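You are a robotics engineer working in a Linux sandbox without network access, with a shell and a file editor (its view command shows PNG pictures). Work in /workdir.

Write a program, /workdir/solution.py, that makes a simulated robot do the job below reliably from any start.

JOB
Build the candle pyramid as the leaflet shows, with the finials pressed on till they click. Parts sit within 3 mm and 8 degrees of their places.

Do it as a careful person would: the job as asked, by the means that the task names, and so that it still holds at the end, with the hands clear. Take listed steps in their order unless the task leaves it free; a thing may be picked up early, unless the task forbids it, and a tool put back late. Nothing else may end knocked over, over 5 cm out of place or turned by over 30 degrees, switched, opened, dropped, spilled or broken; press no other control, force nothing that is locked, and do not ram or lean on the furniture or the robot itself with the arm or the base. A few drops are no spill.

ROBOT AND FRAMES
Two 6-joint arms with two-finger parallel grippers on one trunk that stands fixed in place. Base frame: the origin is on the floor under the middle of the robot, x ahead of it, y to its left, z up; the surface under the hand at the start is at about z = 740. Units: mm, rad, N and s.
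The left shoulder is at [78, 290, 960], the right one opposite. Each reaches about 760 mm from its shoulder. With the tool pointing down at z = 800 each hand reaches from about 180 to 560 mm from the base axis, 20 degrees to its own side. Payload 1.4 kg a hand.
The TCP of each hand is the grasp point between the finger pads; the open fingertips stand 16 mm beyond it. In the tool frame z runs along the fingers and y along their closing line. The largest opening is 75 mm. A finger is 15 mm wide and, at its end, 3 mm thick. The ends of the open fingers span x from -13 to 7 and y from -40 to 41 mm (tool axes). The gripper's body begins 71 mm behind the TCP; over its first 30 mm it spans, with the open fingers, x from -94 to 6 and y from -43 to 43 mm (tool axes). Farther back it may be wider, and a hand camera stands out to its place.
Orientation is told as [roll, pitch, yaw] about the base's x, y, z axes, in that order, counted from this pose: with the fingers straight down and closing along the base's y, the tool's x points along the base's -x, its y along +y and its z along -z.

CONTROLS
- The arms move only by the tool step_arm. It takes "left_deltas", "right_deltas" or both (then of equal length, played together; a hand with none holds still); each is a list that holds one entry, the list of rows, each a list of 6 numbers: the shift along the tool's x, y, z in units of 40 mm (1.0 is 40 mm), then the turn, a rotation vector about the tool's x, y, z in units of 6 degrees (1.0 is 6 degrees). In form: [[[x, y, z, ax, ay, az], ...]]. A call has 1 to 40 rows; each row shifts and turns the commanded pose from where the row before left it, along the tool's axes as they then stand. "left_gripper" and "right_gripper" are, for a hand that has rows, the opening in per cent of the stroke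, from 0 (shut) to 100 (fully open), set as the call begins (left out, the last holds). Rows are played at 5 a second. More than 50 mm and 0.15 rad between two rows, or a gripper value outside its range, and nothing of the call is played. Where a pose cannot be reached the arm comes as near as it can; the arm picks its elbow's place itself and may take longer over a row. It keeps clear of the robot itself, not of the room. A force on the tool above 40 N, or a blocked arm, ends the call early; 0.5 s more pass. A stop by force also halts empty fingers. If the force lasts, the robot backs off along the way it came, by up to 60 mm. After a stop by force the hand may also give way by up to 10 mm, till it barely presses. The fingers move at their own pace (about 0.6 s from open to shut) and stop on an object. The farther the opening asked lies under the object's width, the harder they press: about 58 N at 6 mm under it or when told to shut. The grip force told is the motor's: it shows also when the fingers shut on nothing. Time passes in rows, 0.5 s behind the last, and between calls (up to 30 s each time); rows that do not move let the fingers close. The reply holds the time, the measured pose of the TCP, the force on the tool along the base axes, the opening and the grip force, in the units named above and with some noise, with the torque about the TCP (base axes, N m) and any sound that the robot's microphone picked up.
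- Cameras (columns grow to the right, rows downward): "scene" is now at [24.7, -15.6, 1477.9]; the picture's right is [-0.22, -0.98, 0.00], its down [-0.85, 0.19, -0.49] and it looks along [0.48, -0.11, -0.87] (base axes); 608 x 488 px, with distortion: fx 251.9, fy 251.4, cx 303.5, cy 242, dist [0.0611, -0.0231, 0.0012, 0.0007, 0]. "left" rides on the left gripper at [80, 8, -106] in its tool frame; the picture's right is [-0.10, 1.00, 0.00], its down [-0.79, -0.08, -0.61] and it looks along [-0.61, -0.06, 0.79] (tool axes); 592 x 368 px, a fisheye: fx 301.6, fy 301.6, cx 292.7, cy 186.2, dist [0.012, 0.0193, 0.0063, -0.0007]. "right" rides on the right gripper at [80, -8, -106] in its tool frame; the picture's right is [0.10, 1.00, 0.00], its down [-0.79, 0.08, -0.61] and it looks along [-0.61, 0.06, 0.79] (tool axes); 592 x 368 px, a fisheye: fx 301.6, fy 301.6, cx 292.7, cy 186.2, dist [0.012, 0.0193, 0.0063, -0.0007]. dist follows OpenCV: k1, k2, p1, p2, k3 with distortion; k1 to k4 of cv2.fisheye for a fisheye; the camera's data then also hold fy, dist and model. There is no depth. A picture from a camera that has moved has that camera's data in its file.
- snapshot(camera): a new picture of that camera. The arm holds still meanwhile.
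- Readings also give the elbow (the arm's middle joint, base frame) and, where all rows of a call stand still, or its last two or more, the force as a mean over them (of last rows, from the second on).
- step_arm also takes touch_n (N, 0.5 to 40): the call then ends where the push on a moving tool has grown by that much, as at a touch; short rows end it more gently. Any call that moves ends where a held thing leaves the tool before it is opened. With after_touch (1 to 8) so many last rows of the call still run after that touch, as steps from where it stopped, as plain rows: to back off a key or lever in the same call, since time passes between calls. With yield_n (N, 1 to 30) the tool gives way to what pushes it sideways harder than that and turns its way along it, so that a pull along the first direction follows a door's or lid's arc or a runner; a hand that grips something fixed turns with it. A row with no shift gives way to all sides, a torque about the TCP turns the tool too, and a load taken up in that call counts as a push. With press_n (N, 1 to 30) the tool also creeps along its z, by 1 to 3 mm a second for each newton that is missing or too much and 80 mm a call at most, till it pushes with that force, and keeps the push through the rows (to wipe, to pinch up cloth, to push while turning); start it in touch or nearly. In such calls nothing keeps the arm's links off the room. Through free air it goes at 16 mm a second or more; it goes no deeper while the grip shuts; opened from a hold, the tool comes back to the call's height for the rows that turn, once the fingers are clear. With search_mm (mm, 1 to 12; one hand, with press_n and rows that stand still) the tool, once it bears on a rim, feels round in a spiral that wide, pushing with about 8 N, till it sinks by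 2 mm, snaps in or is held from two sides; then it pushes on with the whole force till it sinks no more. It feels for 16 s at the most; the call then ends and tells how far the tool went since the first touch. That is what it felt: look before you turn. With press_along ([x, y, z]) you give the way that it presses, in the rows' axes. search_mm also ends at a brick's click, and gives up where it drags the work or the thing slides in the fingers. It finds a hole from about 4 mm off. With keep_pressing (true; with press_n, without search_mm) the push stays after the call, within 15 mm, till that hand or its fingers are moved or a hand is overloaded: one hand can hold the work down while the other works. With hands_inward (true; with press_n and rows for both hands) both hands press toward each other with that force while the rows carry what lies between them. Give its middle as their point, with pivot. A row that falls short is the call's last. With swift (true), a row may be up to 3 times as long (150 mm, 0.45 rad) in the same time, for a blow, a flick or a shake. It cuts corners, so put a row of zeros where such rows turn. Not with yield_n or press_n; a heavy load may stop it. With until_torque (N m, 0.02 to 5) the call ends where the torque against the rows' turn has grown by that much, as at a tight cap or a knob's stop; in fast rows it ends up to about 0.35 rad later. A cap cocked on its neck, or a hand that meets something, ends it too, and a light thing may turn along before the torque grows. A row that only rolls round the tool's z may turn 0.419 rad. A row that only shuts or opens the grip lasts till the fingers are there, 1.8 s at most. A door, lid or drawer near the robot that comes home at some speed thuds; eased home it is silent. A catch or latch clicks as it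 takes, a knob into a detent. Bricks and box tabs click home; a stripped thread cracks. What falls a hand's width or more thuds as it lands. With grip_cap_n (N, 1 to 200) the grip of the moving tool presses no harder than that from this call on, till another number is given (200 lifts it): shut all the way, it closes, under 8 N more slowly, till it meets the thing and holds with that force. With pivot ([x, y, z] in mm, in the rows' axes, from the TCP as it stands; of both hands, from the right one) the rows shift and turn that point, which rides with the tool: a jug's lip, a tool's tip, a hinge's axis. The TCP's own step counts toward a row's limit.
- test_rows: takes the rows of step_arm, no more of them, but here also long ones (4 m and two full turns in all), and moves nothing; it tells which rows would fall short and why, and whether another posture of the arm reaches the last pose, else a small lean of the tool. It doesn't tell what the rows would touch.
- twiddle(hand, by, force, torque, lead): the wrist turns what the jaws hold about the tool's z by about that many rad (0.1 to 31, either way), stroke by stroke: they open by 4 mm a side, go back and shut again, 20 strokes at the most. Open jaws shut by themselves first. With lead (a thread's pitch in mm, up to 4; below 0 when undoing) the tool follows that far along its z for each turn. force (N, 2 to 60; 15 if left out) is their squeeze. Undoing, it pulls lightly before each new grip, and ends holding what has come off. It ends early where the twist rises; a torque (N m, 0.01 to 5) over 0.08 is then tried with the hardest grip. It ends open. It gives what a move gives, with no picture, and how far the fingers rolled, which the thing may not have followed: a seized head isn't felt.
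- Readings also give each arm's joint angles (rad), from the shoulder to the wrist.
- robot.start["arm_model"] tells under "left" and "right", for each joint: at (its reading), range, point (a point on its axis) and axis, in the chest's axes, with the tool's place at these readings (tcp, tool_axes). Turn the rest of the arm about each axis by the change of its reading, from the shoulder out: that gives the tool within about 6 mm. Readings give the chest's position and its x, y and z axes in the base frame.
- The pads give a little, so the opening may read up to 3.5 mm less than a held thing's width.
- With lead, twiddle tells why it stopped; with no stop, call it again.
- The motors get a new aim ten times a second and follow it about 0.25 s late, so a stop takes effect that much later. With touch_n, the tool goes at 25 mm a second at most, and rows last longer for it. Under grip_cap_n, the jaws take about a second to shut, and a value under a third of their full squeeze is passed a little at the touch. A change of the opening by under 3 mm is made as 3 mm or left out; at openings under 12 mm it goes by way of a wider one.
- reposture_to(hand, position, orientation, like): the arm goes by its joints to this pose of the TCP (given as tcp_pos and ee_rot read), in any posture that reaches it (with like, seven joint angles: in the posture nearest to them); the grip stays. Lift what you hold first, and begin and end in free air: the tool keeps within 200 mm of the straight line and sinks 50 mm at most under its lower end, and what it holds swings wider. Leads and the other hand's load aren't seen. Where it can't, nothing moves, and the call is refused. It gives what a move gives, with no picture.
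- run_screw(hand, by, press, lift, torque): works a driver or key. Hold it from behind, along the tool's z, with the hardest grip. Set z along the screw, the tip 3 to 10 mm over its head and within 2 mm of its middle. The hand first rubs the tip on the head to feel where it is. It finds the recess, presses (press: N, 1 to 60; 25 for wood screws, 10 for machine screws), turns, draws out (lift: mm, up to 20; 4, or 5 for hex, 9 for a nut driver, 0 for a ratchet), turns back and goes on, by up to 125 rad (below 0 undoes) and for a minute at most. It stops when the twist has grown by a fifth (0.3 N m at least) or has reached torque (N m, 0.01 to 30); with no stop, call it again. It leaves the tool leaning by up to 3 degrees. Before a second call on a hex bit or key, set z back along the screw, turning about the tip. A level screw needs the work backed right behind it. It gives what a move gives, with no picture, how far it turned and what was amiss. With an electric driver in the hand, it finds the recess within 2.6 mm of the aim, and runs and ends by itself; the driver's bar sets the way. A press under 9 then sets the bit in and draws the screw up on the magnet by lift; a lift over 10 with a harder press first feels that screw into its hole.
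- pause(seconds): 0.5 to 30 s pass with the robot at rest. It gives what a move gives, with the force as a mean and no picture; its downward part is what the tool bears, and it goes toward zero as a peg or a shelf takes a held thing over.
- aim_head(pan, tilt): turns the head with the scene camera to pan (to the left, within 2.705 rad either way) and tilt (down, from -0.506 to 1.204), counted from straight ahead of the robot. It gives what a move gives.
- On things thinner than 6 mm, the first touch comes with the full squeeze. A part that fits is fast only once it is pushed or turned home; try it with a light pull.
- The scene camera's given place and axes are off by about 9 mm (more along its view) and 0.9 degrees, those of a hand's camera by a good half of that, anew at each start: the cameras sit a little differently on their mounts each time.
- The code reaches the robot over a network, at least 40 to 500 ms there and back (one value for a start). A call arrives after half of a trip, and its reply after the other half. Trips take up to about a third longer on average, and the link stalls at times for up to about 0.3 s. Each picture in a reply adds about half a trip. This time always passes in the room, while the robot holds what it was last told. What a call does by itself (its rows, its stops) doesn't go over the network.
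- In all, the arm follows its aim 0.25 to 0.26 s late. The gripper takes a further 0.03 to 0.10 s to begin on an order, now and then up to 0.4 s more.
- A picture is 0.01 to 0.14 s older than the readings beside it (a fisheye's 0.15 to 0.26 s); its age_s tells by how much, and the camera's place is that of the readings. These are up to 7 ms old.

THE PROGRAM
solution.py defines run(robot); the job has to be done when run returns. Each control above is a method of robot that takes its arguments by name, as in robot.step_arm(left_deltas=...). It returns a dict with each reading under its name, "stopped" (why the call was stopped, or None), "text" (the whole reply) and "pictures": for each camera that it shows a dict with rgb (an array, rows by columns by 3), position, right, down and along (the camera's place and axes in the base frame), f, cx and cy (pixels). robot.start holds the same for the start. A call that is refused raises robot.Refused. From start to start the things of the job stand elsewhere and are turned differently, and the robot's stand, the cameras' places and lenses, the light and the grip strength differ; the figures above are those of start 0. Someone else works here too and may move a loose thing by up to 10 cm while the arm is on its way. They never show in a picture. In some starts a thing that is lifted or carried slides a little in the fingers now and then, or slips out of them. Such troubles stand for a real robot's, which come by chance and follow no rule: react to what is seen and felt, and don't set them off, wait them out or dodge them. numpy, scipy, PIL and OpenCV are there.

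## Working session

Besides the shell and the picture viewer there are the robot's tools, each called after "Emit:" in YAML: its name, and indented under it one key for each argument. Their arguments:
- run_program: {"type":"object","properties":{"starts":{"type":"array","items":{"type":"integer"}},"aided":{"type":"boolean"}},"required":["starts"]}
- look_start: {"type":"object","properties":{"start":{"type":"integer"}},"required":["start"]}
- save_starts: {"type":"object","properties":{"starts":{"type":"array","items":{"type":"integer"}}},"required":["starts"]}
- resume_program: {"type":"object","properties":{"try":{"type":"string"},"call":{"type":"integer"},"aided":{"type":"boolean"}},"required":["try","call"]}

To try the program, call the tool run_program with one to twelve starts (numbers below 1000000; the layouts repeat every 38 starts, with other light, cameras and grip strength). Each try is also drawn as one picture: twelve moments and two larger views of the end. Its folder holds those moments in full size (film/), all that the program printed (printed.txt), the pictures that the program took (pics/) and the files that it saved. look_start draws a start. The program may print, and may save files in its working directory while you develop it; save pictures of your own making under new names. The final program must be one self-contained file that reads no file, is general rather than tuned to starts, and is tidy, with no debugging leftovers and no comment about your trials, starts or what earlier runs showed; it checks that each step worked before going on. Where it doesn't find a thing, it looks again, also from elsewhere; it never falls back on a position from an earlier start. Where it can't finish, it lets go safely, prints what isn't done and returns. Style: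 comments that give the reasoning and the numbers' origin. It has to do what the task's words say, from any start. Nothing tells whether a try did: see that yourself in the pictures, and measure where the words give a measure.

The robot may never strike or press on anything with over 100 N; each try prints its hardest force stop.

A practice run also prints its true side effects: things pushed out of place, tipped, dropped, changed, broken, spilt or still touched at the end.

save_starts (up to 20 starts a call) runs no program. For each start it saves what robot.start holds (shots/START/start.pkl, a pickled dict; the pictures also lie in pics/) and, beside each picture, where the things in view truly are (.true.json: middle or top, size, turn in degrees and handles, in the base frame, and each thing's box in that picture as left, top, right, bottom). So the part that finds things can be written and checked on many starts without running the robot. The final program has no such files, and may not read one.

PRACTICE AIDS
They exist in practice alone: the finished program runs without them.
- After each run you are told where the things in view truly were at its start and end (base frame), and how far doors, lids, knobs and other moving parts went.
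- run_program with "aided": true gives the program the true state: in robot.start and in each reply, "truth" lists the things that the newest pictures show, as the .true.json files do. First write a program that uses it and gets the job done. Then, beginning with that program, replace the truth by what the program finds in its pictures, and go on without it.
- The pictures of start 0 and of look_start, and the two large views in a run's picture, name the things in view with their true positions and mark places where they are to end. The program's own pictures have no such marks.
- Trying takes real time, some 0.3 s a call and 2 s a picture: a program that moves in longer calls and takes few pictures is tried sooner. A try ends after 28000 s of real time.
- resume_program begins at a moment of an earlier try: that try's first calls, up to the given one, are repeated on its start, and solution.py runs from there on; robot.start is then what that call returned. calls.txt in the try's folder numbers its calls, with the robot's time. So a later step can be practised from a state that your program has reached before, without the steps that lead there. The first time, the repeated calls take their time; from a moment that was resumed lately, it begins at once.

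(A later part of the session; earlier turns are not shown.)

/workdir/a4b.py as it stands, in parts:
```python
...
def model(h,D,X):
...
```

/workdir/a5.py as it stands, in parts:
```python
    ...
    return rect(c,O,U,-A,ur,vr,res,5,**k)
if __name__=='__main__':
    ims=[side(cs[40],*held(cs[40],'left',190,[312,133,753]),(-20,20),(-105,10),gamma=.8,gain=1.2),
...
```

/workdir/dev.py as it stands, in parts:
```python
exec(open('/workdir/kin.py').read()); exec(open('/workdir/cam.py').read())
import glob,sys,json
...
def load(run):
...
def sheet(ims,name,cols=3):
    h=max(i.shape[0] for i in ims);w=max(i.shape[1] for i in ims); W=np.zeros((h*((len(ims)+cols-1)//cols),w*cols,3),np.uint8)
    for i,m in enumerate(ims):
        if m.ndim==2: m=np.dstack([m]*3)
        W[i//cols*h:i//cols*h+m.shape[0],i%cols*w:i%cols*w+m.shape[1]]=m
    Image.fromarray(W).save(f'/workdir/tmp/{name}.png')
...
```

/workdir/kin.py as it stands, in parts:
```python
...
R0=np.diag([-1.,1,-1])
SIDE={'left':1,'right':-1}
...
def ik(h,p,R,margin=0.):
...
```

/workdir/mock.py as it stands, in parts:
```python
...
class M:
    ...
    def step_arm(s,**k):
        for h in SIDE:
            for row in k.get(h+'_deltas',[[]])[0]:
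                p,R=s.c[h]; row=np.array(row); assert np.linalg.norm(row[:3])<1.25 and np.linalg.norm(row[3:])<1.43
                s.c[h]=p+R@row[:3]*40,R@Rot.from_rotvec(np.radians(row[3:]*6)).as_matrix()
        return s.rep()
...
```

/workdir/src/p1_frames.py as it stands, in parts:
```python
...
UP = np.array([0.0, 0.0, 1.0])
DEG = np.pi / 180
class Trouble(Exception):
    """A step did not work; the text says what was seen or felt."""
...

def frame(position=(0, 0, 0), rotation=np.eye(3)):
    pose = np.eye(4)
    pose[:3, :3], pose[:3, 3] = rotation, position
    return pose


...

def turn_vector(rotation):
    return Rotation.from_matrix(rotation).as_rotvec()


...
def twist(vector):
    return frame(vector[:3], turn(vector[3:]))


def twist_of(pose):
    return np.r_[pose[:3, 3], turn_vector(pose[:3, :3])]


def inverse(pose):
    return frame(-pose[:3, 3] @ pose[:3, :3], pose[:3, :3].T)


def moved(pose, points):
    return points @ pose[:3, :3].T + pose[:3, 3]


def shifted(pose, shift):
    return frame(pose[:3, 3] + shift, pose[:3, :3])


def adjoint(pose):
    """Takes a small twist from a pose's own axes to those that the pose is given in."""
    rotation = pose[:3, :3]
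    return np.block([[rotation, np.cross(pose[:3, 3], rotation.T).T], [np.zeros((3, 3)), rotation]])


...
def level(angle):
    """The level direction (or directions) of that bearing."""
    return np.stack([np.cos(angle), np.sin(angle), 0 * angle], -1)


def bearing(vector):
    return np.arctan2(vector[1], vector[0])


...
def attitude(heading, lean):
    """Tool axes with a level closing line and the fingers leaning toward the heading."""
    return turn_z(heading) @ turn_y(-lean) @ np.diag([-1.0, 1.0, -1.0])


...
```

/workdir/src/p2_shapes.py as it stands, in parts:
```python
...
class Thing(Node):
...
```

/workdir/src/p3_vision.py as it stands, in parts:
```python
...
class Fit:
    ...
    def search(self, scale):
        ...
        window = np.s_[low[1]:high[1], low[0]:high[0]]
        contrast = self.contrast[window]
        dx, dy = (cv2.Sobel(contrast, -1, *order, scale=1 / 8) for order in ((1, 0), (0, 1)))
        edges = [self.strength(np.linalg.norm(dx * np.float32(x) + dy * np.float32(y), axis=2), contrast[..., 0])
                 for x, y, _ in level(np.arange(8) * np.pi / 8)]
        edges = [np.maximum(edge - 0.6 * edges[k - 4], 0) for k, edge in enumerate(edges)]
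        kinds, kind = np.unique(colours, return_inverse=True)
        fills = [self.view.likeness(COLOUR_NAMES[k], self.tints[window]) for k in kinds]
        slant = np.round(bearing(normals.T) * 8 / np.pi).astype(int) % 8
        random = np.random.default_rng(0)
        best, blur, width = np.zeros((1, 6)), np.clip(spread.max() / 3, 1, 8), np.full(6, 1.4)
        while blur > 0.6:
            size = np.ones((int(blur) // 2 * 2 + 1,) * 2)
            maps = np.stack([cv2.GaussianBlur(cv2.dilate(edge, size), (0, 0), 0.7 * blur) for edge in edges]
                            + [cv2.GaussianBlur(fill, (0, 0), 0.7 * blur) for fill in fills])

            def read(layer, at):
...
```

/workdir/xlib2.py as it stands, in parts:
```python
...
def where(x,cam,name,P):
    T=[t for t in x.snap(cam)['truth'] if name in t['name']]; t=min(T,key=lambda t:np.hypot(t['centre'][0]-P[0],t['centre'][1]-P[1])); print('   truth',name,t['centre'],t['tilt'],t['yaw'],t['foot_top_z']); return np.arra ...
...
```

View /workdir/tmp/a.png

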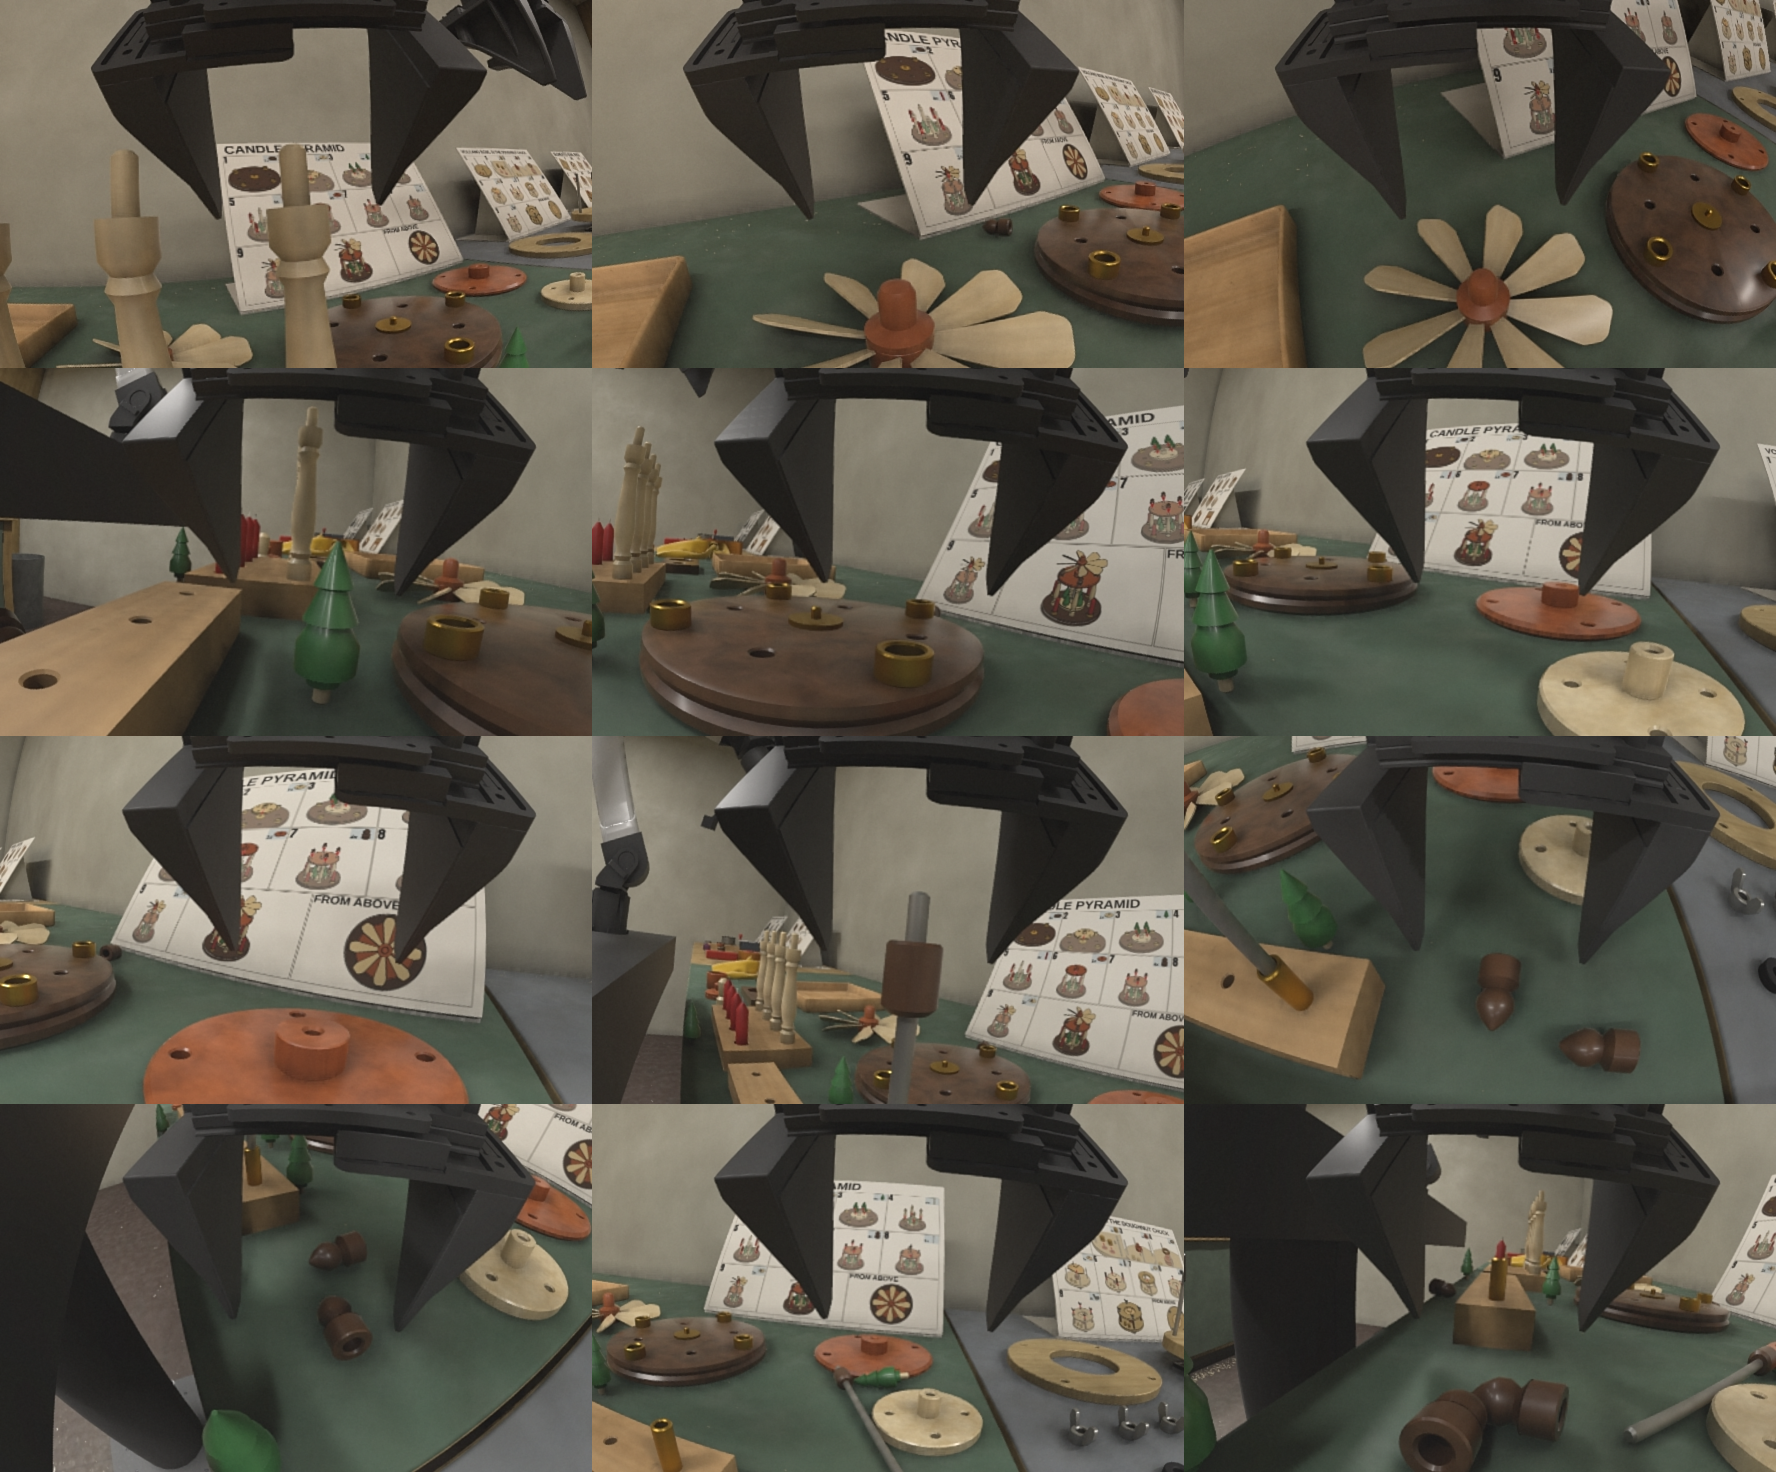

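```bash
cd /workdir && python - <<'E'
import re
s=open('src/p1_frames.py').read()
a=s.index('def frame('); b=s.index('def turn_vector')
s=s[:a]+'''# Most of these take one pose or a whole array of them.

def frame(position=(0, 0, 0), rotation=np.eye(3)):
    pose = np.zeros(np.broadcast_shapes(np.shape(position)[:-1], rotation.shape[:-2]) + (4, 4))
    pose[..., :3, :3], pose[..., :3, 3], pose[..., 3, 3] = rotation, position, 1
    return pose


def turn(vector):
    return cv2.Rodrigues(np.array(vector, float))[0]


def turn_in_plane(i, j, angle):
    rotation = np.zeros(np.shape(angle) + (3, 3)) + np.eye(3)
    rotation[..., i, i] = rotation[..., j, j] = np.cos(angle)
    rotation[..., j, i], rotation[..., i, j] = np.sin(angle), -np.sin(angle)
    return rotation


def turn_x(angle):
    return turn_in_plane(1, 2, angle)


def turn_y(angle):
    return turn_in_plane(2, 0, angle)


def turn_z(angle):
    return turn_in_plane(0, 1, angle)


'''+s[b:]
a=s.index('def twist_of('); b=s.index('def adjoint')
s=s[:a]+'''def twist_of(pose):
    return np.concatenate([pose[..., :3, 3], turn_vector(pose[..., :3, :3])], -1)


def inverse(pose):
    back = pose[..., :3, :3].swapaxes(-1, -2)
    return frame(-(back @ pose[..., :3, 3:])[..., 0], back)


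def moved(pose, points):
    """The points under one pose, or a list of points under each of many poses."""
    shift = pose[:3, 3] if pose.ndim == 2 else pose[..., None, :3, 3]
    return points @ pose[..., :3, :3].swapaxes(-1, -2) + shift


def shifted(pose, shift):
    return frame(pose[..., :3, 3] + shift, pose[..., :3, :3])


'''+s[b:]
s=s.replace("return np.arctan2(vector[1], vector[0])","return np.arctan2(vector[..., 1], vector[..., 0])")
open('src/p1_frames.py','w').write(s)
s=open('src/p3_vision.py').read()
s=s.replace("bearing(normals.T)","bearing(normals)")
open('src/p3_vision.py','w').write(s)
E
cat > src/p4_arm.py <<'E'
# ---------------------------------------------------------------- arms

# Lengths and ranges follow from the robot's arm model. The joints are, in this order: swivel,
# shoulder, elbow, wrist, sideways wrist and roll, signed so that both arms are alike.
LINKS, KINK = np.array([264.0, np.hypot(60, 245), 74.0]), np.arctan2(60, 245)
TOOL = np.array([44.0, 0.0, 166.4])
LOWEST = np.array([-2.0, -1.535, KINK + 0.1, -1.535, -1.535, -2.059])
HIGHEST = np.array([2.0, 2.059, 3.0, 1.535, 1.535, 2.059])


def slopes(angles):
    """How far upper arm, forearm and wrist link lean from straight up."""
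    return np.cumsum(angles[..., 1:4], -1) - [0, KINK, 0]


def skeleton(angles):
    """The elbow and the two wrist joints, counted from the arm's root."""
    out, up = (np.cumsum(LINKS * part(slopes(angles)), -1)[..., None] for part in (np.sin, np.cos))
    return (20 + out) * level(angles[..., :1]) + up * UP


def tool_pose(angles):
    rotation = turn_z(angles[..., 0]) @ turn_y(slopes(angles)[..., 2]) @ turn_x(angles[..., 4]) @ turn_z(angles[..., 5])
    return frame(skeleton(angles)[..., 2, :] + rotation @ TOOL, rotation)


def tool_angles(pose):
    """The inverse of tool_pose. Out of reach, the elbow comes out straight, which is past its range."""
    joint = pose[..., :3, 3] - pose[..., :3, :3] @ TOOL
    swivel = bearing(joint)
    rest = turn_z(-swivel) @ pose[..., :3, :3]
    slope = np.arctan2(rest[..., 0, 2], rest[..., 2, 2]) % (2 * np.pi)
    out = np.hypot(joint[..., 0], joint[..., 1]) - 20 - LINKS[2] * np.sin(slope)
    up = joint[..., 2] - LINKS[2] * np.cos(slope)
    bend = np.arccos(np.clip((out ** 2 + up ** 2 - LINKS[:2] @ LINKS[:2]) / (2 * LINKS[0] * LINKS[1]), -1, 1))
    shoulder = np.arctan2(out, up) - np.arctan2(LINKS[1] * np.sin(bend), LINKS[0] + LINKS[1] * np.cos(bend))
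    return np.stack([swivel, shoulder, bend + KINK, slope - shoulder - bend - KINK,
                     -np.arcsin(rest[..., 1, 2].clip(-1, 1)), np.arctan2(rest[..., 1, 0], rest[..., 1, 1])], -1)


def leeway(angles):
    """How far the joints are from the ends of their ranges, at the least."""
    return np.minimum(angles - LOWEST, HIGHEST - angles).min(-1)


def weight_levers(angles):
    """About how the hand's weight loads each joint, scaled to a range of order one."""
    sines = np.sin(slopes(angles))
    wrist = (LINKS[2] + 80 * np.cos(angles[..., 4])) * sines[..., 2]
    elbow = wrist + LINKS[1] * sines[..., 1]
    shoulder = elbow + LINKS[0] * sines[..., 0]
    sideways = np.sin(angles[..., 4]) * np.cos(slopes(angles)[..., 2])
    return np.stack([0 * wrist, (shoulder - 350) / 400, elbow / 250 - 1, wrist / 150, sideways, 0 * wrist], -1)


def between(start, end, count):
    return start + (end - start) * np.arange(1, count + 1)[:, None] / count


def strides(start, end, length, angle):
    """How many steps of at most that length and turn the tool needs between two sets of joint angles."""
    poses = tool_pose(np.linspace(start, end, 7))
    steps = twist_of(inverse(poses[:-1]) @ poses[1:]).reshape(-1, 2, 3)
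    return int((6 * np.linalg.norm(steps, axis=2) / [length, angle]).max()) + 1


class Calibration:
    """What an arm's readings get wrong, as 25 numbers in units of their usual size."""
    SIZES = np.r_[np.array([1.5, 1.5, 1.5, 4, 2.5, 3]) * DEG,   # zero of each joint
                  np.full(4, 0.7 * DEG),                        # sag of the four loaded joints
                  np.full(6, 0.003),                            # play of each joint
                  12, 12, 5,                                    # place of the arm's root
                  5, 5, 5, np.full(3, 0.6 * DEG)]               # seat of the camera
    USUAL_PLAY = np.array([6.5, 3.0, 0.5, 2.0, 6.0, 3.5]) / 1000

    def __init__(self, side, numbers):
        self.numbers = numbers
        self.zeros, sag, play, root, seat = np.split(numbers * self.SIZES, [6, 10, 16, 19])
        self.sag, self.play, self.root = np.r_[0, sag, 0], self.USUAL_PLAY + play, root + [60, 300 * side, 960]
        self.mount = frame([80, 8 * side, -106], turn_z((90 + 5.6 * side) * DEG) @ turn_x(-37.66 * DEG)) @ twist(seat)

    def pose(self, angles):
        return shifted(tool_pose(angles + self.zeros + self.sag * weight_levers(angles)), self.root)

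    def angles(self, pose):
        true = tool_angles(shifted(pose, -self.root))
        angles = true - self.zeros
        angles -= self.sag * weight_levers(angles - self.sag * weight_levers(angles))
        return np.where(true[..., 2:3] > KINK + 1e-3, angles, true)


class Stopped(Trouble):
    """The robot ended a move before its last row."""


class Arm(Node):
    """One arm. As a node it is the true pose of its tool, as well as that is known.

    A joint moves only while its aim leads it by more than its friction allows. So every
    aim is given that lead, and a joint that is to stay put gets none, which locks it.
    """
    STIFFNESS = np.array([80, 80, 80, 10, 10, 10]) * 1000.0     # N mm / rad, from pushes on the bench

    def __init__(self, robot, name):
        super().__init__(np.eye(4), [20, 20, 20, 0.06, 0.06, 0.06])
        self.robot, self.name, self.side = robot, name, 1 if name == "left" else -1
        self.calibration = Calibration(self.side, np.zeros(25))
        self.fingers = [Thing(shape, np.eye(4), np.zeros(6), self) for shape in FINGERS]
        self.hand = self.fingers + [Thing(PALM, np.eye(4), np.zeros(6), self)]
        self.held, self.heard = None, ""
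        self.trim = np.eye(4)
        self.sense = np.zeros(6)    # on which side of its play each motor lies, from -1 to 1
        # For each joint: the lead at which it rests unloaded, and the further lead that friction takes.
        self.leads = np.c_[np.zeros(6), [0.010, 0.023, 0.014, 0.024, 0.020, 0.017]]
        self.doubt = np.tile(np.diag([0.01, 0.005]) ** 2, (6, 1, 1))
        self.motors = self.motors_in(robot.start)
        self.aim = self.motors.copy()
        self.read(robot.start)

    def motors_in(self, reply):
        """The joint readings, sharpened with the tool's pose, which is told in finer steps."""
        told, flip = reply[self.name + "_joint angles"], -self.side
        angles = np.array([flip * told[0], told[1], told[3], told[4], flip * (told[5] - np.pi / 2), flip * told[6]])
        rotation = Rotation.from_euler("xyz", reply[self.name + "_ee_rot"]).as_matrix() @ attitude(0, 0)
        pose = frame(np.subtract(reply[self.name + "_tcp_pos"], [60, 300 * self.side, 960]), rotation)
        misfits = twist_of(inverse(pose) @ tool_pose(angles + 1e-5 * np.eye(7, 6))) / np.repeat([0.1, 0.001], 3)
        rates = np.r_[(misfits[:6] - misfits[6]).T / 1e-5, np.eye(6) / 0.0006]
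        return angles - np.linalg.lstsq(rates, np.r_[misfits[6], np.zeros(6)], rcond=None)[0]

    def read(self, reply, passed=()):
        """Takes in a reply's readings; passed are the motor angles that were meant to come before."""
        now = self.motors_in(reply)
        way = np.array([*passed, now])
        way[:-1] += between(0, now - way[-2], len(passed)) if len(passed) else 0
        for motors in way:
            self.sense = np.clip(self.sense + (motors - self.motors) / self.calibration.play.clip(0.001), -1, 1)
            self.motors = motors
        self.opening = reply[self.name + "_opening"]
        for side, finger in zip((-1, 1), self.fingers):
            finger.local = frame([0, side * self.opening / 2, 0])
        self.local = self.pose_at(self.angles)

    @property
    def angles(self):
        return self.motors - self.calibration.play * self.sense

    def pose_at(self, angles):
        pose = self.calibration.pose(angles)
        return frame(pose[..., :3, 3] + self.trim[:3, 3], self.trim[:3, :3] @ pose[..., :3, :3])

    def angles_at(self, pose):
        return self.calibration.angles(frame(pose[..., :3, 3] - self.trim[:3, 3], self.trim[:3, :3].T @ pose[..., :3, :3]))

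    def keep_trim(self):
        """Keeps what a look has changed in the tool's pose, for the moves near here."""
        plain = self.calibration.pose(self.angles)
        self.trim = frame(self.local[:3, 3] - plain[:3, 3], self.local[:3, :3] @ plain[:3, :3].T)

    def drop_trim(self):
        self.trim = np.eye(4)
        self.local = self.pose_at(self.angles)

    def rates(self, point):
        """How a point that rides with the tool moves with each joint, in mm / rad."""
        places = moved(self.pose_at(self.angles + 1e-5 * np.eye(6)), moved(inverse(self.pose), point)[None])
        return (places[:, 0] - point).T / 1e-5

    def play(self, aims, passed=(), opening=None):
        """Sends aims for the joints as rows, split where a row would be over the robot's limits."""
        rows = [self.aim]
        for aim in np.clip(aims, LOWEST + 0.003, HIGHEST - 0.003):
            rows.extend(between(rows[-1], aim, strides(rows[-1], aim, 48, 0.145)))
        poses = tool_pose(np.array(rows))
        deltas = (twist_of(inverse(poses[:-1]) @ poses[1:]) / np.repeat([40, 6 * DEG], 3)).round(7)
        grip = {} if opening is None else {self.name + "_gripper": float(np.clip(opening / 0.75, 0, 100))}
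        self.heard = ""
        for first in range(0, len(deltas), 40):
            reply = self.robot.step_arm(**{self.name + "_deltas": [deltas[first:first + 40].tolist()]}, **grip)
            self.heard += reply["text"]
            if reply["stopped"] or "now the measured" in reply["text"]:
                self.read(reply)
                self.aim = self.motors.copy()
                self.doubt[:, 0, 0] += 0.03 ** 2
                raise Stopped(f"the {self.name} arm stopped: {reply['stopped'] or 'a row fell short'}")
        self.aim = rows[-1]
        self.read(reply, passed)

    def follow(self, path, opening=None, learn=True, rest=2):
        """Moves the joints through a path, a row to each point. Contact would spoil the learning."""
        start, before = self.angles, self.motors
        here, way, aims, passed = start, np.zeros(6), [], []
        for goal in path:
            going = np.abs(goal - here) > 0.0004
            way, here = np.where(going, np.sign(goal - here), way), np.where(going, goal, here)
            passed.append(here + self.calibration.play * np.where(way, way, self.sense))
            aims.append(passed[-1] + self.leads[:, 0] + self.leads[:, 1] * way)
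        # A first row takes up play and most of the friction, so that all joints set off together.
        wind_up = aims[0] - (path[0] - start) - 0.2 * (aims[0] - passed[0] - self.leads[:, 0])
        self.play([wind_up] * (len(path) > 1) + aims + aims[-1:] * rest, passed, opening)
        self.doubt += np.diag([0.008, 0.003]) ** 2 * (np.abs(here - start).max() + 0.003)
        if learn:
            self.learn(way, np.abs(self.motors - before) > 0.0006)

    def learn(self, way, stirred):
        """A Kalman step on the leads. A joint that was to move and did not needs more than it had."""
        for joint in np.flatnonzero(way):
            rate = np.array([1, way[joint]])
            lead = self.aim[joint] - self.motors[joint] + (0 if stirred[joint] else 0.0015 * way[joint])
            gain = self.doubt[joint] @ rate / (rate @ self.doubt[joint] @ rate + 0.002 ** 2)
            self.leads[joint] += gain * (lead - rate @ self.leads[joint])
            self.doubt[joint] -= np.outer(gain, rate @ self.doubt[joint])

    def sweep(self, corners, opening=None):
        """Moves briskly through sets of joint angles, slowing down at each."""
        path = [self.angles]
        for corner in corners:
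            count = strides(path[-1], corner, 36, 0.11)
            shares = np.cumsum([0.35, 0.7] + [1] * max(count - 2, 0) + [0.65, 0.3])
            path.extend(path[-1] + (corner - path[-1]) * shares[:, None] / shares[-1])
        self.follow(path[1:], opening)

    def glide(self, goal, stride=10.0, **options):
        """Moves the tool in a straight line, by that many mm a row."""
        step = twist_of(inverse(self.pose) @ goal)
        count = int(max(np.linalg.norm(step[:3]) / stride, np.linalg.norm(step[3:]) / 0.05)) + 2
        path = self.angles_at(self.pose @ np.array([twist(part) for part in between(0, step, count)]))
        if leeway(path).min() < -0.01:
            raise Trouble(f"the {self.name} arm does not reach")
        self.follow(path, **options)

    def grip(self, opening):
        self.follow([self.angles], opening, learn=False, rest=3)

    def push(self, force, point):
        """Pushes straight down at a point with that force, through the joints' stiffness."""
        torques = self.rates(point).T @ (-force * UP)
        lead = torques / self.STIFFNESS
        aim = self.motors + self.leads[:, 0] + lead + np.clip(lead, -self.leads[:, 1], self.leads[:, 1])
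        self.play(between(self.aim, aim, 4))


E
python - <<'E'
import pickle,glob,re
seen=set()
for f in sorted(glob.glob('/workdir/runs/*/log.pkl')):
    for n,k,r,c in pickle.load(open(f,'rb')):
        for l in r.get('text','').split('\n'):
            key=re.sub(r'[-\d.]+','#',l)[:60]
            if key not in seen and not l.startswith(('time_s','left_','right_','chest','head')): seen.add(key); print(f[14:26],n,'|',r.get('stopped'),'|',l[:330])
E
```

```text
Traceback (most recent call last):
  File "<stdin>", line 4, in <module>
ValueError: too many values to unpack (expected 4)
```

```bash
cd /workdir && python - <<'E'
import pickle,glob,re
seen=set()
for f in sorted(glob.glob('/workdir/runs/*/log.pkl')):
    for e in pickle.load(open(f,'rb')):
        if len(e)!=4 or not isinstance(e,tuple): continue
        n,k,r,c=e
        for l in r.get('text','').split('\n'):
            key=re.sub(r'[-\d.]+','#',l)[:60]
            if key not in seen and not l.startswith(('time_s','left_','right_','chest','head')): seen.add(key); print(f[14:26],n,'|',r.get('stopped'),'|',l[:330])
E
cat runs/006_start10/solution.py 2>/dev/null | tail -25; ls runs/006_start10; cat runs/007_start10/calls.txt | cut -c1-150 | head -30
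```

```text
005_start1/l test_rows | None | left hand would fall short: row 8, 10, 12 (row 8: joint 4 at its end (1 is at the shoulder); short by 30.0 mm and 0.0 rad; no clear posture reaches the last pose from here; it does with the tool turned by [0.262, 0.0, 0.0] rad about the base axes)
005_start1/l step_arm | None | left hand out of reach, approached as far as the arm can: row 14 (row 14: joint 4 at its end (1 is at the shoulder); short by 8.0 mm and 0.0 rad)
005_start1/l step_arm | None | left joints allow a turn about the tool's z of: [0.873, -0.873]
005_start1/l snapshot | None | taken
005_start1/l step_arm | None | right joints allow a turn about the tool's z of: [1.92, -2.269]
005_start1/l test_rows | None | right hand would fall short: row 3, 4, 5, 6, 7, 8, 9, 10, 11, 12, 13, 14 (row 3: joint 4 at its end (1 is at the shoulder); short by 10.0 mm and 0.0 rad; no clear posture reaches the last pose from here)
005_start1/l step_arm | None | right hand out of reach, approached as far as the arm can: row 5 (row 5: the arm is stretched; short by 8.0 mm and 0.0 rad)
013_start10/ step_arm | None | the left tool went since the first touch: [14.2, -8.8, -1.5]
013_start10/ step_arm | stopped in row 3 (left hand): it sank and bears again, or is held from two sides; the commanded pose is now the measured one | stopped in row 3 (left hand): it sank and bears again, or is held from two sides; the commanded pose is now the measured one
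015_start10/ step_arm | stopped in row 10 (right hand): the arm was blocked; the commanded pose is now the measured one | stops so far: 1
015_start10/ step_arm | stopped in row 10 (right hand): the arm was blocked; the commanded pose is now the measured one | stopped in row 10 (right hand): the arm was blocked; the commanded pose is now the measured one
    def save(s): pickle.dump(s.log,open('log.pkl','wb'))
def run(robot):
    x=X(robot)
    try: main(x)
    finally: x.save()
def main(x):
    go,snap,goj=x.go,x.snap,x.goj
    rng=np.random.default_rng(0)
    B=np.array([t for t in x.r['truth'] if 'base' in t['name']][0]['centre'])
    park={'left':([300,420,1000],(20,20)),'right':([300,-420,1000],(-20,20))}
    x.quiet=True
    for h in park: goj(h,*park[h])
    snap('scene')
    for h in('right','left'):
        n=0
        while n<24:
            p=B+[rng.uniform(-260,0),rng.uniform(-200,200),0]; p[2]=rng.uniform(950,1000) if h=='left' else rng.uniform(955,1000)
            R=att(rng.uniform(-90,90),rng.uniform(-20,30))@rx(np.radians(rng.uniform(-25,25)))
            q=ik(h,p,R,.1)
            if q is None: continue
            c=p+R@[80,0,-106]; v=R.T@(B-c); v/=np.linalg.norm(v)
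            if v@np.array([-.35,0,.937])<np.cos(np.radians(12)): continue
            if (p+R@[-94,0,-71])[2]<950: continue
            x.goq(h,q); x.call('pause',seconds=.5); snap(h); n+=1
        goj(h,*park[h])
calls.txt
film
film.png
log.pkl
pics
printed.txt
solution.py
1 2.5 s step_arm
2 5.2 s step_arm
3 6.7 s step_arm
4 6.9 s snapshot
5 8.7 s step_arm
6 8.8 s snapshot
7 10.6 s step_arm
8 10.8 s snapshot
9 12.6 s step_arm
10 12.7 s snapshot
11 14.5 s step_arm
12 14.7 s snapshot
13 16.7 s step_arm
14 16.9 s snapshot
15 18.4 s step_arm
16 18.6 s snapshot
17 20.4 s step_arm
18 20.6 s snapshot
19 22.4 s step_arm
20 22.5 s snapshot
21 24.3 s step_arm
22 24.5 s snapshot
23 26.5 s step_arm
24 26.7 s snapshot
25 28.8 s step_arm
26 29.1 s snapshot
27 31.7 s step_arm
28 34.6 s step_arm
29 34.8 s snapshot
30 36.0 s step_arm
```

```bash
cd /workdir && df -h . | tail -1 && du -sh runs && sed -i 's/"now the measured" in reply\["text"\]/"as far as the arm can" in reply["text"]/' src/p4_arm.py && cat > src/dev_rec.py <<'E'
import pickle, time, sys, traceback
np.set_printoptions(precision=2, suppress=True, linewidth=200)
class Recorder:
    def __init__(s, robot):
        s.robot, s.start, s.Refused, s.f, s.n, s.time = robot, robot.start, robot.Refused, open('rec.pkl', 'wb'), 0, 0
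        s.truth = robot.start.get('truth'); s.keep('start', {}, robot.start)
    def keep(s, name, k, r):
        for p in r.get('pictures', {}).values(): p['number'] = s.n
        s.time = r.get('time_s', s.time); s.truth = r.get('truth') or s.truth
        r = dict(r); r['pictures'] = {c: {a: b for a, b in p.items() if a != 'rgb'} for c, p in r.get('pictures', {}).items()}
        pickle.dump((name, k, r), s.f); s.f.flush()
    def __getattr__(s, name):
        if name.startswith('__'): raise AttributeError(name)
        def call(**k):
            r = getattr(s.robot, name)(**k); s.n += 1; s.keep(name, k, r); return r
        return call
E
cat > exp.py <<'E'
SURVEY=[(240,330,1000,0,-10,0),(430,330,1010,-10,8,0),(520,230,1000,60,30,-15),(420,230,1000,95,3,0),(400,60,1000,85,12,-10),(420,60,1010,10,10,10),(250,70,1000,0,-10,0),(380,110,1000,-65,5,15),(330,220,980,40,35,0)]
def survey_angles(arm,x,y,z,h,l,r):
    return arm.angles_at(frame([x,y*arm.side,z],attitude(-h*DEG*arm.side,l*DEG)@turn_x(r*DEG*arm.side)))
def run(robot):
    robot=Recorder(robot); arms=[Arm(robot,n) for n in('left','right')]
    park=lambda a:np.array([.7*a.side,.1,1.65,1.2,0,0])
    for a in arms: a.sweep([park(a)])
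    robot.aim_head(pan=0,tilt=1.05); robot.snapshot(camera='scene')
    for a in arms:
        for s in SURVEY:
            q=survey_angles(a,*s); a.sweep([q]); e=a.angles-q; m=a.motors
            a.read(robot.pause(seconds=.5)); robot.snapshot(camera=a.name)
            print(a.name,(e*1000).round(),((a.motors-m)*1000).round(1),file=open('o.txt','a'))
        a.sweep([park(a)])
E
cat src/p[1-4]*.py src/dev_rec.py exp.py > solution.py
cat > mock.py <<'E'
import sys,pickle,json,runpy,os
exec(open('/workdir/kin.py').read())
class M:
    class Refused(Exception): pass
    def __init__(s,n):
        s.start=pickle.load(open(f'/workdir/shots/{n}/start.pkl','rb')); s.start['truth']=json.load(open(f'/workdir/shots/{n}/pics/000_scene.true.json'))['things']
        s.r=dict(s.start); s.c={h:pose(s.r,h) for h in SIDE}; s.t=0
    def rep(s):
        r=dict(s.r); r['text']=''; r['stopped']=None; r['time_s']=s.t
        for h in SIDE: r[h+'_tcp_pos']=list(s.c[h][0]); r[h+'_ee_rot']=list(Rot.from_matrix(s.c[h][1]@R0).as_euler('xyz'))
        for h in SIDE: q=ik(h,*s.c[h],-.3); t=-SIDE[h]; r[h+"_joint angles"]=[t*q[0],q[1],0,q[2],q[3],t*q[4]+np.pi/2,t*q[5]]
        return r
    def step_arm(s,**k):
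        s.t+=.6
        for h in SIDE:
            for row in k.get(h+'_deltas',[[]])[0]:
                p,R=s.c[h]; row=np.array(row); assert np.linalg.norm(row[:3])<1.25 and np.linalg.norm(row[3:])<1.43
                s.c[h]=p+R@row[:3]*40,R@Rot.from_rotvec(np.radians(row[3:]*6)).as_matrix(); s.t+=.2
        return s.rep()
    def __getattr__(s,n): return lambda **k:s.rep()
if __name__=='__main__':
    os.chdir('/workdir/tmp'); m=M(int(sys.argv[1])); G=runpy.run_path('/workdir/solution.py'); G['run'](m); print('mock ok',m.t)
    a=G['Arm'](m,'right')
    for s in G['SURVEY']: q=G['survey_angles'](a,*s); print(q,G['leeway'](q).round(2))
    print(a.pose_at(np.array([-.7,.1,1.65,1.2,0,0]))[:3,3])
E
python mock.py 0
```

```text
/dev/vda        252G  2.0G   80G   3% /
528M	runs
mock ok 80.60000000000052
[-0.12 -0.02  1.81  1.52  0.02 -0.12] 0.01
[-0.09  0.45  1.13  1.42  0.01  0.09] 0.12
[ 0.14  0.37  1.37  0.87 -0.22 -0.78] 0.67
[ 0.29  0.4   1.26  1.48 -0.05 -1.37] 0.06
[ 0.68  0.44  1.21  1.23 -0.03 -0.78] 0.31
[ 0.51  0.66  0.82  1.44 -0.11  0.34] 0.1
[ 0.72  0.34  1.39  1.54 -0.11  0.71] -0.01
[0.46 0.14 1.62 1.13 0.09 1.57] 0.41
[ 0.18 -0.32  2.15  0.76 -0.29 -0.43] 0.78
[ 290.   -493.72  993.67]
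```

```bash
cd /workdir && sed -i 's/(240,330,1000,0,-10,0)/(230,330,990,0,-7,0)/; s/(250,70,1000,0,-10,0)/(235,70,990,0,-7,0)/; s/(420,230,1000,95,3,0)/(420,230,1000,95,6,0)/' exp.py && cat src/p[1-4]*.py src/dev_rec.py exp.py > solution.py && python mock.py 0 | awk '{print $NF}' | xargs
```

```text
80.60000000000052 0.08 0.12 0.67 0.06 0.31 0.1 0.08 0.41 0.78 993.67]
```

Emit:
run_program:
  starts: [0,1,2,3]
  aided: true

```text
start 0: the program ran to its end; ended at 111 s after 60 calls; force stops 0; side effects: none; picture: runs/017_start0/film.png
truly, at the start (base frame, mm): pyramid base middle [585.0, -49.0, 755.0], turned -89.0 degrees; maple turntable middle [421.0, -306.0, 753.0], turned -14.0 degrees; cherry crown middle [585.0, -240.0, 752.0], turned -90.0 degrees; fan shaft middle [358.0, -184.0, 825.0], turned -90.0 degrees; vane wheel middle [608.0, 164.0, 763.0], turned -79.0 degrees; maple pillar middle [388.0, 221.0, 822.0], turned -85.0 degrees; turned tree middle [413.0, 6.0, 767.0], turned -91.0 degrees; red candle middle [334.0, 217.0, 780.0], turned -85.0 degrees; maple pillar middle [392.0, 174.0, 822.0], turned -85.0 degrees; turned tree middle [462.0, 83.0, 767.0], turned -58.0 degrees; red candle middle [338.0, 169.0, 780.0], turned -85.0 degrees; maple pillar middle [396.0, 126.0, 822.0], turned -85.0 degrees; turned tree middle [314.0, -151.0, 767.0], turned 135.0 degrees; red candle middle [342.0, 121.0, 780.0], turned -85.0 degrees; maple pillar middle [400.0, 78.0, 822.0], turned -85.0 degrees; turned tree middle [473.0, -200.0, 767.0], turned 84.0 degrees
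truly, at the end (base frame, mm): pyramid base middle [585.0, -49.0, 755.0], turned -89.0 degrees; maple turntable middle [421.0, -306.0, 753.0], turned -14.0 degrees; cherry crown middle [585.0, -240.0, 752.0], turned -90.0 degrees; fan shaft middle [358.0, -184.0, 825.0], turned -90.0 degrees; vane wheel middle [608.0, 164.0, 763.0], turned -79.0 degrees; maple pillar middle [388.0, 221.0, 822.0], turned -85.0 degrees; turned tree middle [413.0, 6.0, 767.0], turned -91.0 degrees; red candle middle [334.0, 217.0, 780.0], turned -85.0 degrees; maple pillar middle [392.0, 174.0, 822.0], turned -85.0 degrees; turned tree middle [462.0, 83.0, 767.0], turned -58.0 degrees; red candle middle [338.0, 169.0, 780.0], turned -85.0 degrees; maple pillar middle [396.0, 126.0, 822.0], turned -85.0 degrees; turned tree middle [314.0, -151.0, 767.0], turned 135.0 degrees; red candle middle [342.0, 121.0, 780.0], turned -85.0 degrees; maple pillar middle [400.0, 78.0, 822.0], turned -85.0 degrees; turned tree middle [473.0, -200.0, 767.0], turned 84.0 degrees

start 1: the program ran to its end; ended at 115 s after 60 calls; force stops 0; side effects: none; picture: runs/017_start1/film.png
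truly, at the start (base frame, mm): pyramid base middle [552.0, -26.0, 755.0], turned -90.0 degrees; maple turntable middle [474.0, -269.0, 753.0], turned 90.0 degrees; cherry crown middle [618.0, -219.0, 752.0], turned 85.0 degrees; fan shaft middle [377.0, -217.0, 825.0], turned -85.0 degrees; vane wheel middle [602.0, 182.0, 763.0], turned -94.0 degrees; maple pillar middle [394.0, 243.0, 822.0], turned -91.0 degrees; turned tree middle [683.0, -15.0, 767.0], turned 53.0 degrees; red candle middle [340.0, 245.0, 780.0], turned -91.0 degrees; maple pillar middle [393.0, 195.0, 822.0], turned -91.0 degrees; turned tree middle [350.0, -307.0, 767.0], turned -83.0 degrees; red candle middle [339.0, 197.0, 780.0], turned -91.0 degrees; maple pillar middle [392.0, 147.0, 822.0], turned -91.0 degrees; turned tree middle [318.0, -177.0, 767.0], turned 82.0 degrees; red candle middle [338.0, 149.0, 780.0], turned -91.0 degrees; maple pillar middle [391.0, 99.0, 822.0], turned -91.0 degrees; turned tree middle [584.0, -345.0, 767.0], turned -38.0 degrees
truly, at the end (base frame, mm): pyramid base middle [552.0, -26.0, 755.0], turned -90.0 degrees; maple turntable middle [474.0, -269.0, 753.0], turned 90.0 degrees; cherry crown middle [618.0, -219.0, 752.0], turned 85.0 degrees; fan shaft middle [377.0, -217.0, 825.0], turned -85.0 degrees; vane wheel middle [602.0, 182.0, 763.0], turned -94.0 degrees; maple pillar middle [394.0, 243.0, 822.0], turned -91.0 degrees; turned tree middle [683.0, -15.0, 767.0], turned 53.0 degrees; red candle middle [340.0, 245.0, 780.0], turned -91.0 degrees; maple pillar middle [393.0, 195.0, 822.0], turned -91.0 degrees; turned tree middle [350.0, -307.0, 767.0], turned -83.0 degrees; red candle middle [339.0, 197.0, 780.0], turned -91.0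 degrees; maple pillar middle [392.0, 147.0, 822.0], turned -91.0 degrees; turned tree middle [318.0, -177.0, 767.0], turned 82.0 degrees; red candle middle [338.0, 149.0, 780.0], turned -91.0 degrees; maple pillar middle [391.0, 99.0, 822.0], turned -91.0 degrees; turned tree middle [584.0, -345.0, 767.0], turned -38.0 degrees

start 2: the program ran to its end; ended at 103 s after 60 calls; force stops 0; side effects: none; picture: runs/017_start2/film.png
truly, at the start (base frame, mm): pyramid base middle [595.0, -90.0, 755.0], turned -90.0 degrees; maple turntable middle [473.0, -341.0, 753.0], turned -117.0 degrees; cherry crown middle [654.0, -278.0, 752.0], turned -93.0 degrees; fan shaft middle [445.0, -229.0, 825.0], turned -82.0 degrees; vane wheel middle [635.0, 122.0, 763.0], turned 92.0 degrees; maple pillar middle [502.0, 200.0, 822.0], turned -112.0 degrees; turned tree middle [480.0, -52.0, 749.0], turned -170.0 degrees; red candle middle [452.0, 221.0, 780.0], turned -112.0 degrees; maple pillar middle [484.0, 156.0, 822.0], turned -112.0 degrees; turned tree middle [364.0, -341.0, 767.0], turned 33.0 degrees; red candle middle [434.0, 176.0, 780.0], turned -112.0 degrees; maple pillar middle [466.0, 111.0, 822.0], turned -112.0 degrees; turned tree middle [363.0, -107.0, 767.0], turned -19.0 degrees; red candle middle [416.0, 132.0, 780.0], turned -112.0 degrees; maple pillar middle [448.0, 67.0, 822.0], turned -112.0 degrees; turned tree middle [593.0, -385.0, 767.0], turned 94.0 degrees
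truly, at the end (base frame, mm): pyramid base middle [595.0, -90.0, 755.0], turned -90.0 degrees; maple turntable middle [473.0, -341.0, 753.0], turned -117.0 degrees; cherry crown middle [654.0, -278.0, 752.0], turned -93.0 degrees; fan shaft middle [445.0, -229.0, 825.0], turned -82.0 degrees; vane wheel middle [635.0, 122.0, 763.0], turned 92.0 degrees; maple pillar middle [502.0, 200.0, 822.0], turned -112.0 degrees; turned tree middle [480.0, -52.0, 749.0], turned -170.0 degrees; red candle middle [452.0, 221.0, 780.0], turned -112.0 degrees; maple pillar middle [484.0, 156.0, 822.0], turned -112.0 degrees; turned tree middle [364.0, -341.0, 767.0], turned 33.0 degrees; red candle middle [434.0, 176.0, 780.0], turned -112.0 degrees; maple pillar middle [466.0, 111.0, 822.0], turned -112.0 degrees; turned tree middle [363.0, -107.0, 767.0], turned -19.0 degrees; red candle middle [416.0, 132.0, 780.0], turned -112.0 degrees; maple pillar middle [448.0, 67.0, 822.0], turned -112.0 degrees; turned tree middle [593.0, -385.0, 767.0], turned 94.0 degrees

start 3: the program ran to its end; ended at 121 s after 60 calls; force stops 0; side effects: none; picture: runs/017_start3/film.png
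truly, at the start (base frame, mm): pyramid base middle [445.0, -40.0, 755.0], turned -90.0 degrees; maple turntable middle [343.0, -306.0, 753.0], turned -110.0 degrees; cherry crown middle [547.0, -244.0, 752.0], turned -93.0 degrees; fan shaft middle [258.0, -184.0, 825.0], turned -90.0 degrees; vane wheel middle [502.0, 185.0, 763.0], turned -86.0 degrees; maple pillar middle [295.0, 264.0, 822.0], turned -74.0 degrees; turned tree middle [312.0, -92.0, 767.0], turned 33.0 degrees; red candle middle [244.0, 249.0, 780.0], turned -74.0 degrees; maple pillar middle [309.0, 218.0, 822.0], turned -74.0 degrees; turned tree middle [308.0, 14.0, 767.0], turned -172.0 degrees; red candle middle [257.0, 203.0, 780.0], turned -74.0 degrees; maple pillar middle [322.0, 171.0, 822.0], turned -74.0 degrees; turned tree middle [201.0, -186.0, 767.0], turned 133.0 degrees; red candle middle [270.0, 157.0, 780.0], turned -74.0 degrees; maple pillar middle [335.0, 125.0, 822.0], turned -74.0 degrees; turned tree middle [387.0, -208.0, 767.0], turned 112.0 degrees
truly, at the end (base frame, mm): pyramid base middle [445.0, -40.0, 755.0], turned -90.0 degrees; maple turntable middle [343.0, -306.0, 753.0], turned -110.0 degrees; cherry crown middle [547.0, -244.0, 752.0], turned -93.0 degrees; fan shaft middle [258.0, -184.0, 825.0], turned -90.0 degrees; vane wheel middle [502.0, 185.0, 763.0], turned -86.0 degrees; maple pillar middle [295.0, 264.0, 822.0], turned -74.0 degrees; turned tree middle [312.0, -92.0, 767.0], turned 33.0 degrees; red candle middle [244.0, 249.0, 780.0], turned -74.0 degrees; maple pillar middle [309.0, 218.0, 822.0], turned -74.0 degrees; turned tree middle [308.0, 14.0, 767.0], turned -172.0 degrees; red candle middle [257.0, 203.0, 780.0], turned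 -74.0 degrees; maple pillar middle [322.0, 171.0, 822.0], turned -74.0 degrees; turned tree middle [201.0, -186.0, 767.0], turned 133.0 degrees; red candle middle [270.0, 157.0, 780.0], turned -74.0 degrees; maple pillar middle [335.0, 125.0, 822.0], turned -74.0 degrees; turned tree middle [387.0, -208.0, 767.0], turned 112.0 degrees
```

```bash
cd /workdir; cat runs/017_start0/o.txt runs/017_start1/o.txt
```

```text
left [-3. -3. -7.  9.  5. -1.] [0. 0. 0. 0. 0. 0.]
left [ -0.  -3.  12. -10.  -4.  -5.] [ 0.2  0.  -0.  -0.  -0.1  0.1]
left [-0. 14. -7. 14.  5.  3.] [-0.6 -0.3  0.4 -3.2  0.1 -0. ]
left [ 1.  1. -7. -7.  2.  0.] [ 0.  -0.3  0.4  0.5 -0.  -0.1]
left [-1. -6.  5. -1.  3. -2.] [-0.4  0.1  0.  -0.  -1.4 -0.4]
left [ 1.  0. -5.  3. -1. -7.] [ 0.9  1.8 -3.1  2.4  0.2  0.3]
left [ 3. -2.  4.  7.  0. 10.] [-0.8 -0.1  0.7  0.  -0.5 -0.9]
left [-2.  2. -4. -4. -7. -8.] [ 1.8 -0.5  0.8 -1.2  0.   0.1]
left [  2. -15.   5.  -4.   5.   3.] [-0.1 -0.1  0.1  0.  -0.   1.8]
right [ 1. -1. -4.  2. -6. -4.] [ 0.   0.1 -0.1  0.6  0.1 -2. ]
right [-0.  7.  3. -5.  0.  5.] [0. 0. 0. 0. 0. 0.]
right [-3.  7.  5.  4. -1. -2.] [ 0.2 -0.3  1.4 -1.6  0.3  0.1]
right [  1. -10.   8.  -4.   1.   3.] [ 0.1 -0.   0.   0.   0.1 -0.5]
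right [ 1.  1. -1. -2. -1. -1.] [ 0.   0.1 -0.2 -0.4  0.3  0.5]
right [-1. -6.  2. -4.  1. -0.] [ 0.1 -0.1  0.1  0.2 -0.   0. ]
right [ 1. -2.  0. 12.  1. -3.] [-0.1  0.1 -0.1 -0.1  0.1 -0. ]
right [-4.  1. -4. -4. -2. -0.] [ 0.  -0.2  0.5 -1.6  0.2  0.3]
right [-1. -7. -4.  7. -2. -1.] [ 0.1  0.1 -0.   0.2 -0.2 -1.9]
left [ -4.  -8.   2.   8.   4. -10.] [-0.   1.4 -0.4 -0.  -0.1  2. ]
left [ 1.  6.  8. -8.  1. -2.] [-0.2 -0.   0.   0.   0.1 -0.1]
left [-3. 13. -1.  4.  7. -0.] [ 0.3 -0.3  3.4 -1.8  0.7  0.2]
left [ 0. -4.  4.  4.  2.  4.] [ 0.1 -0.1  0.1  0.1  0.1  1.5]
left [-0. -8.  5. -0. -2.  2.] [ 0.2 -0.   0.1  0.1 -0.1 -0.5]
left [-0. -1. -5. -0.  0. -5.] [0. 0. 0. 0. 0. 0.]
left [-1.  1.  2.  4. -2. -0.] [-0. -0. -0. -0.  0. -2.]
left [ 2.  1. -3. -1.  4.  0.] [-0.  -0.2 -0.   0.1 -0.  -1. ]
left [-2. -4. -7.  4. -2.  3.] [-0.1  0.1  0.4 -1.4  0.1  0.4]
right [ 4. -6. -0. 12. -0. -4.] [-0.2  0.  -0.  -0.   0.2 -0.1]
right [-3. -1. 14. -6. -6. -0.] [ 0.  -0.   0.   0.   0.2  1.4]
right [ 1. 13. -5. 13.  4.  2.] [ 0.  -0.   0.   0.  -0.1 -0.2]
right [-2. -1. -3. -6. -3. -0.] [3.3 0.4 0.5 0.1 3.8 0.3]
right [ 5. -4.  3. -4.  3. -1.] [ 0.1 -0.2  0.1 -1.9  0.1  1.9]
right [-3. -7. 10. -5. -1. -1.] [-0.2  0.5 -0.4  1.1 -0.6  1.9]
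right [-2.  3. -5. 13. -2. -0.] [ 1.   0.   0.1 -0.   1.4  2.3]
right [ 1. -1. -3. -1.  2.  5.] [ 0.   0.1 -0.  -0.   0.2  1.5]
right [-2. -9.  1. -3. -3.  0.] [-0.1 -0.1  0.3 -1.3 -0.  -1.3]
```

```bash
cd /workdir && cat >> d2.py <<'E'
def rec(run):
    d=glob.glob(f'/workdir/runs/{run}')[0]; f=open(d+'/rec.pkl','rb'); L=[]
    try:
        while 1: L.append(pickle.load(f))
    except (EOFError,pickle.UnpicklingError): pass
    return d,L
def with_rgb(d,r):
    r=dict(r); r['pictures']={c:dict(p,rgb=cv2.imread('%s/pics/%03d_%s.png'%(d,p['number'],c))[...,::-1].copy()) for c,p in r['pictures'].items()}; return r
class Replay:
    class Refused(Exception): pass
    def __init__(s,run): s.d,s.L=rec(run); s.n=0; s.start=with_rgb(s.d,s.L[0][2]); s.truth=s.start.get('truth'); s.time=0
    def __getattr__(s,name):
        def call(**k):
            s.n+=1
            while s.L[s.n][0]!=name: s.n+=1
            r=s.L[s.n][2]
            if name=='step_arm' and s.n+1<len(s.L) and s.L[s.n+1][0]=='pause': r=s.L[s.n+1][2]
            return with_rgb(s.d,r)
        return call
E
sed -i 's/p\[1-3\]/p[1-8]/' d2.py
cat > t2.py <<'E'
from d2 import *
d,L=rec('017_start2')
P=[p for n,k,r in L if n=='snapshot' for p in with_rgb(d,r)['pictures'].values()]
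print([ (n,list(r['pictures'])) for n,k,r in L[:6]])
sheet([cv2.resize(p['rgb'][::-1,::-1],None,fx=.8,fy=.8,interpolation=cv2.INTER_AREA) for p in P[1:]]+[P[0]['rgb'][70:360,70:540]],'a',4)
E
python t2.py
```

```text
[ WARN:0@0.539] global loadsave.cpp:275 findDecoder imread_('/workdir/runs/017_start2/pics/004_scene.png'): can't open/read file: check file path/integrity
Traceback (most recent call last):
  File "/workdir/t2.py", line 3, in <module>
    P=[p for n,k,r in L if n=='snapshot' for p in with_rgb(d,r)['pictures'].values()]
                                                  ~~~~~~~~^^^^^
  File "/workdir/d2.py", line 38, in with_rgb
    r=dict(r); r['pictures']={c:dict(p,rgb=cv2.imread('%s/pics/%03d_%s.png'%(d,p['number'],c))[...,::-1].copy()) for c,p in r['pictures'].items()}; return r
                                           ~~~~~~~~~~~~~~~~~~~~~~~~~~~~~~~~~~~~~~~~~~~~~~~~~~~^^^^^^^^^^
TypeError: 'NoneType' object is not subscriptable
```

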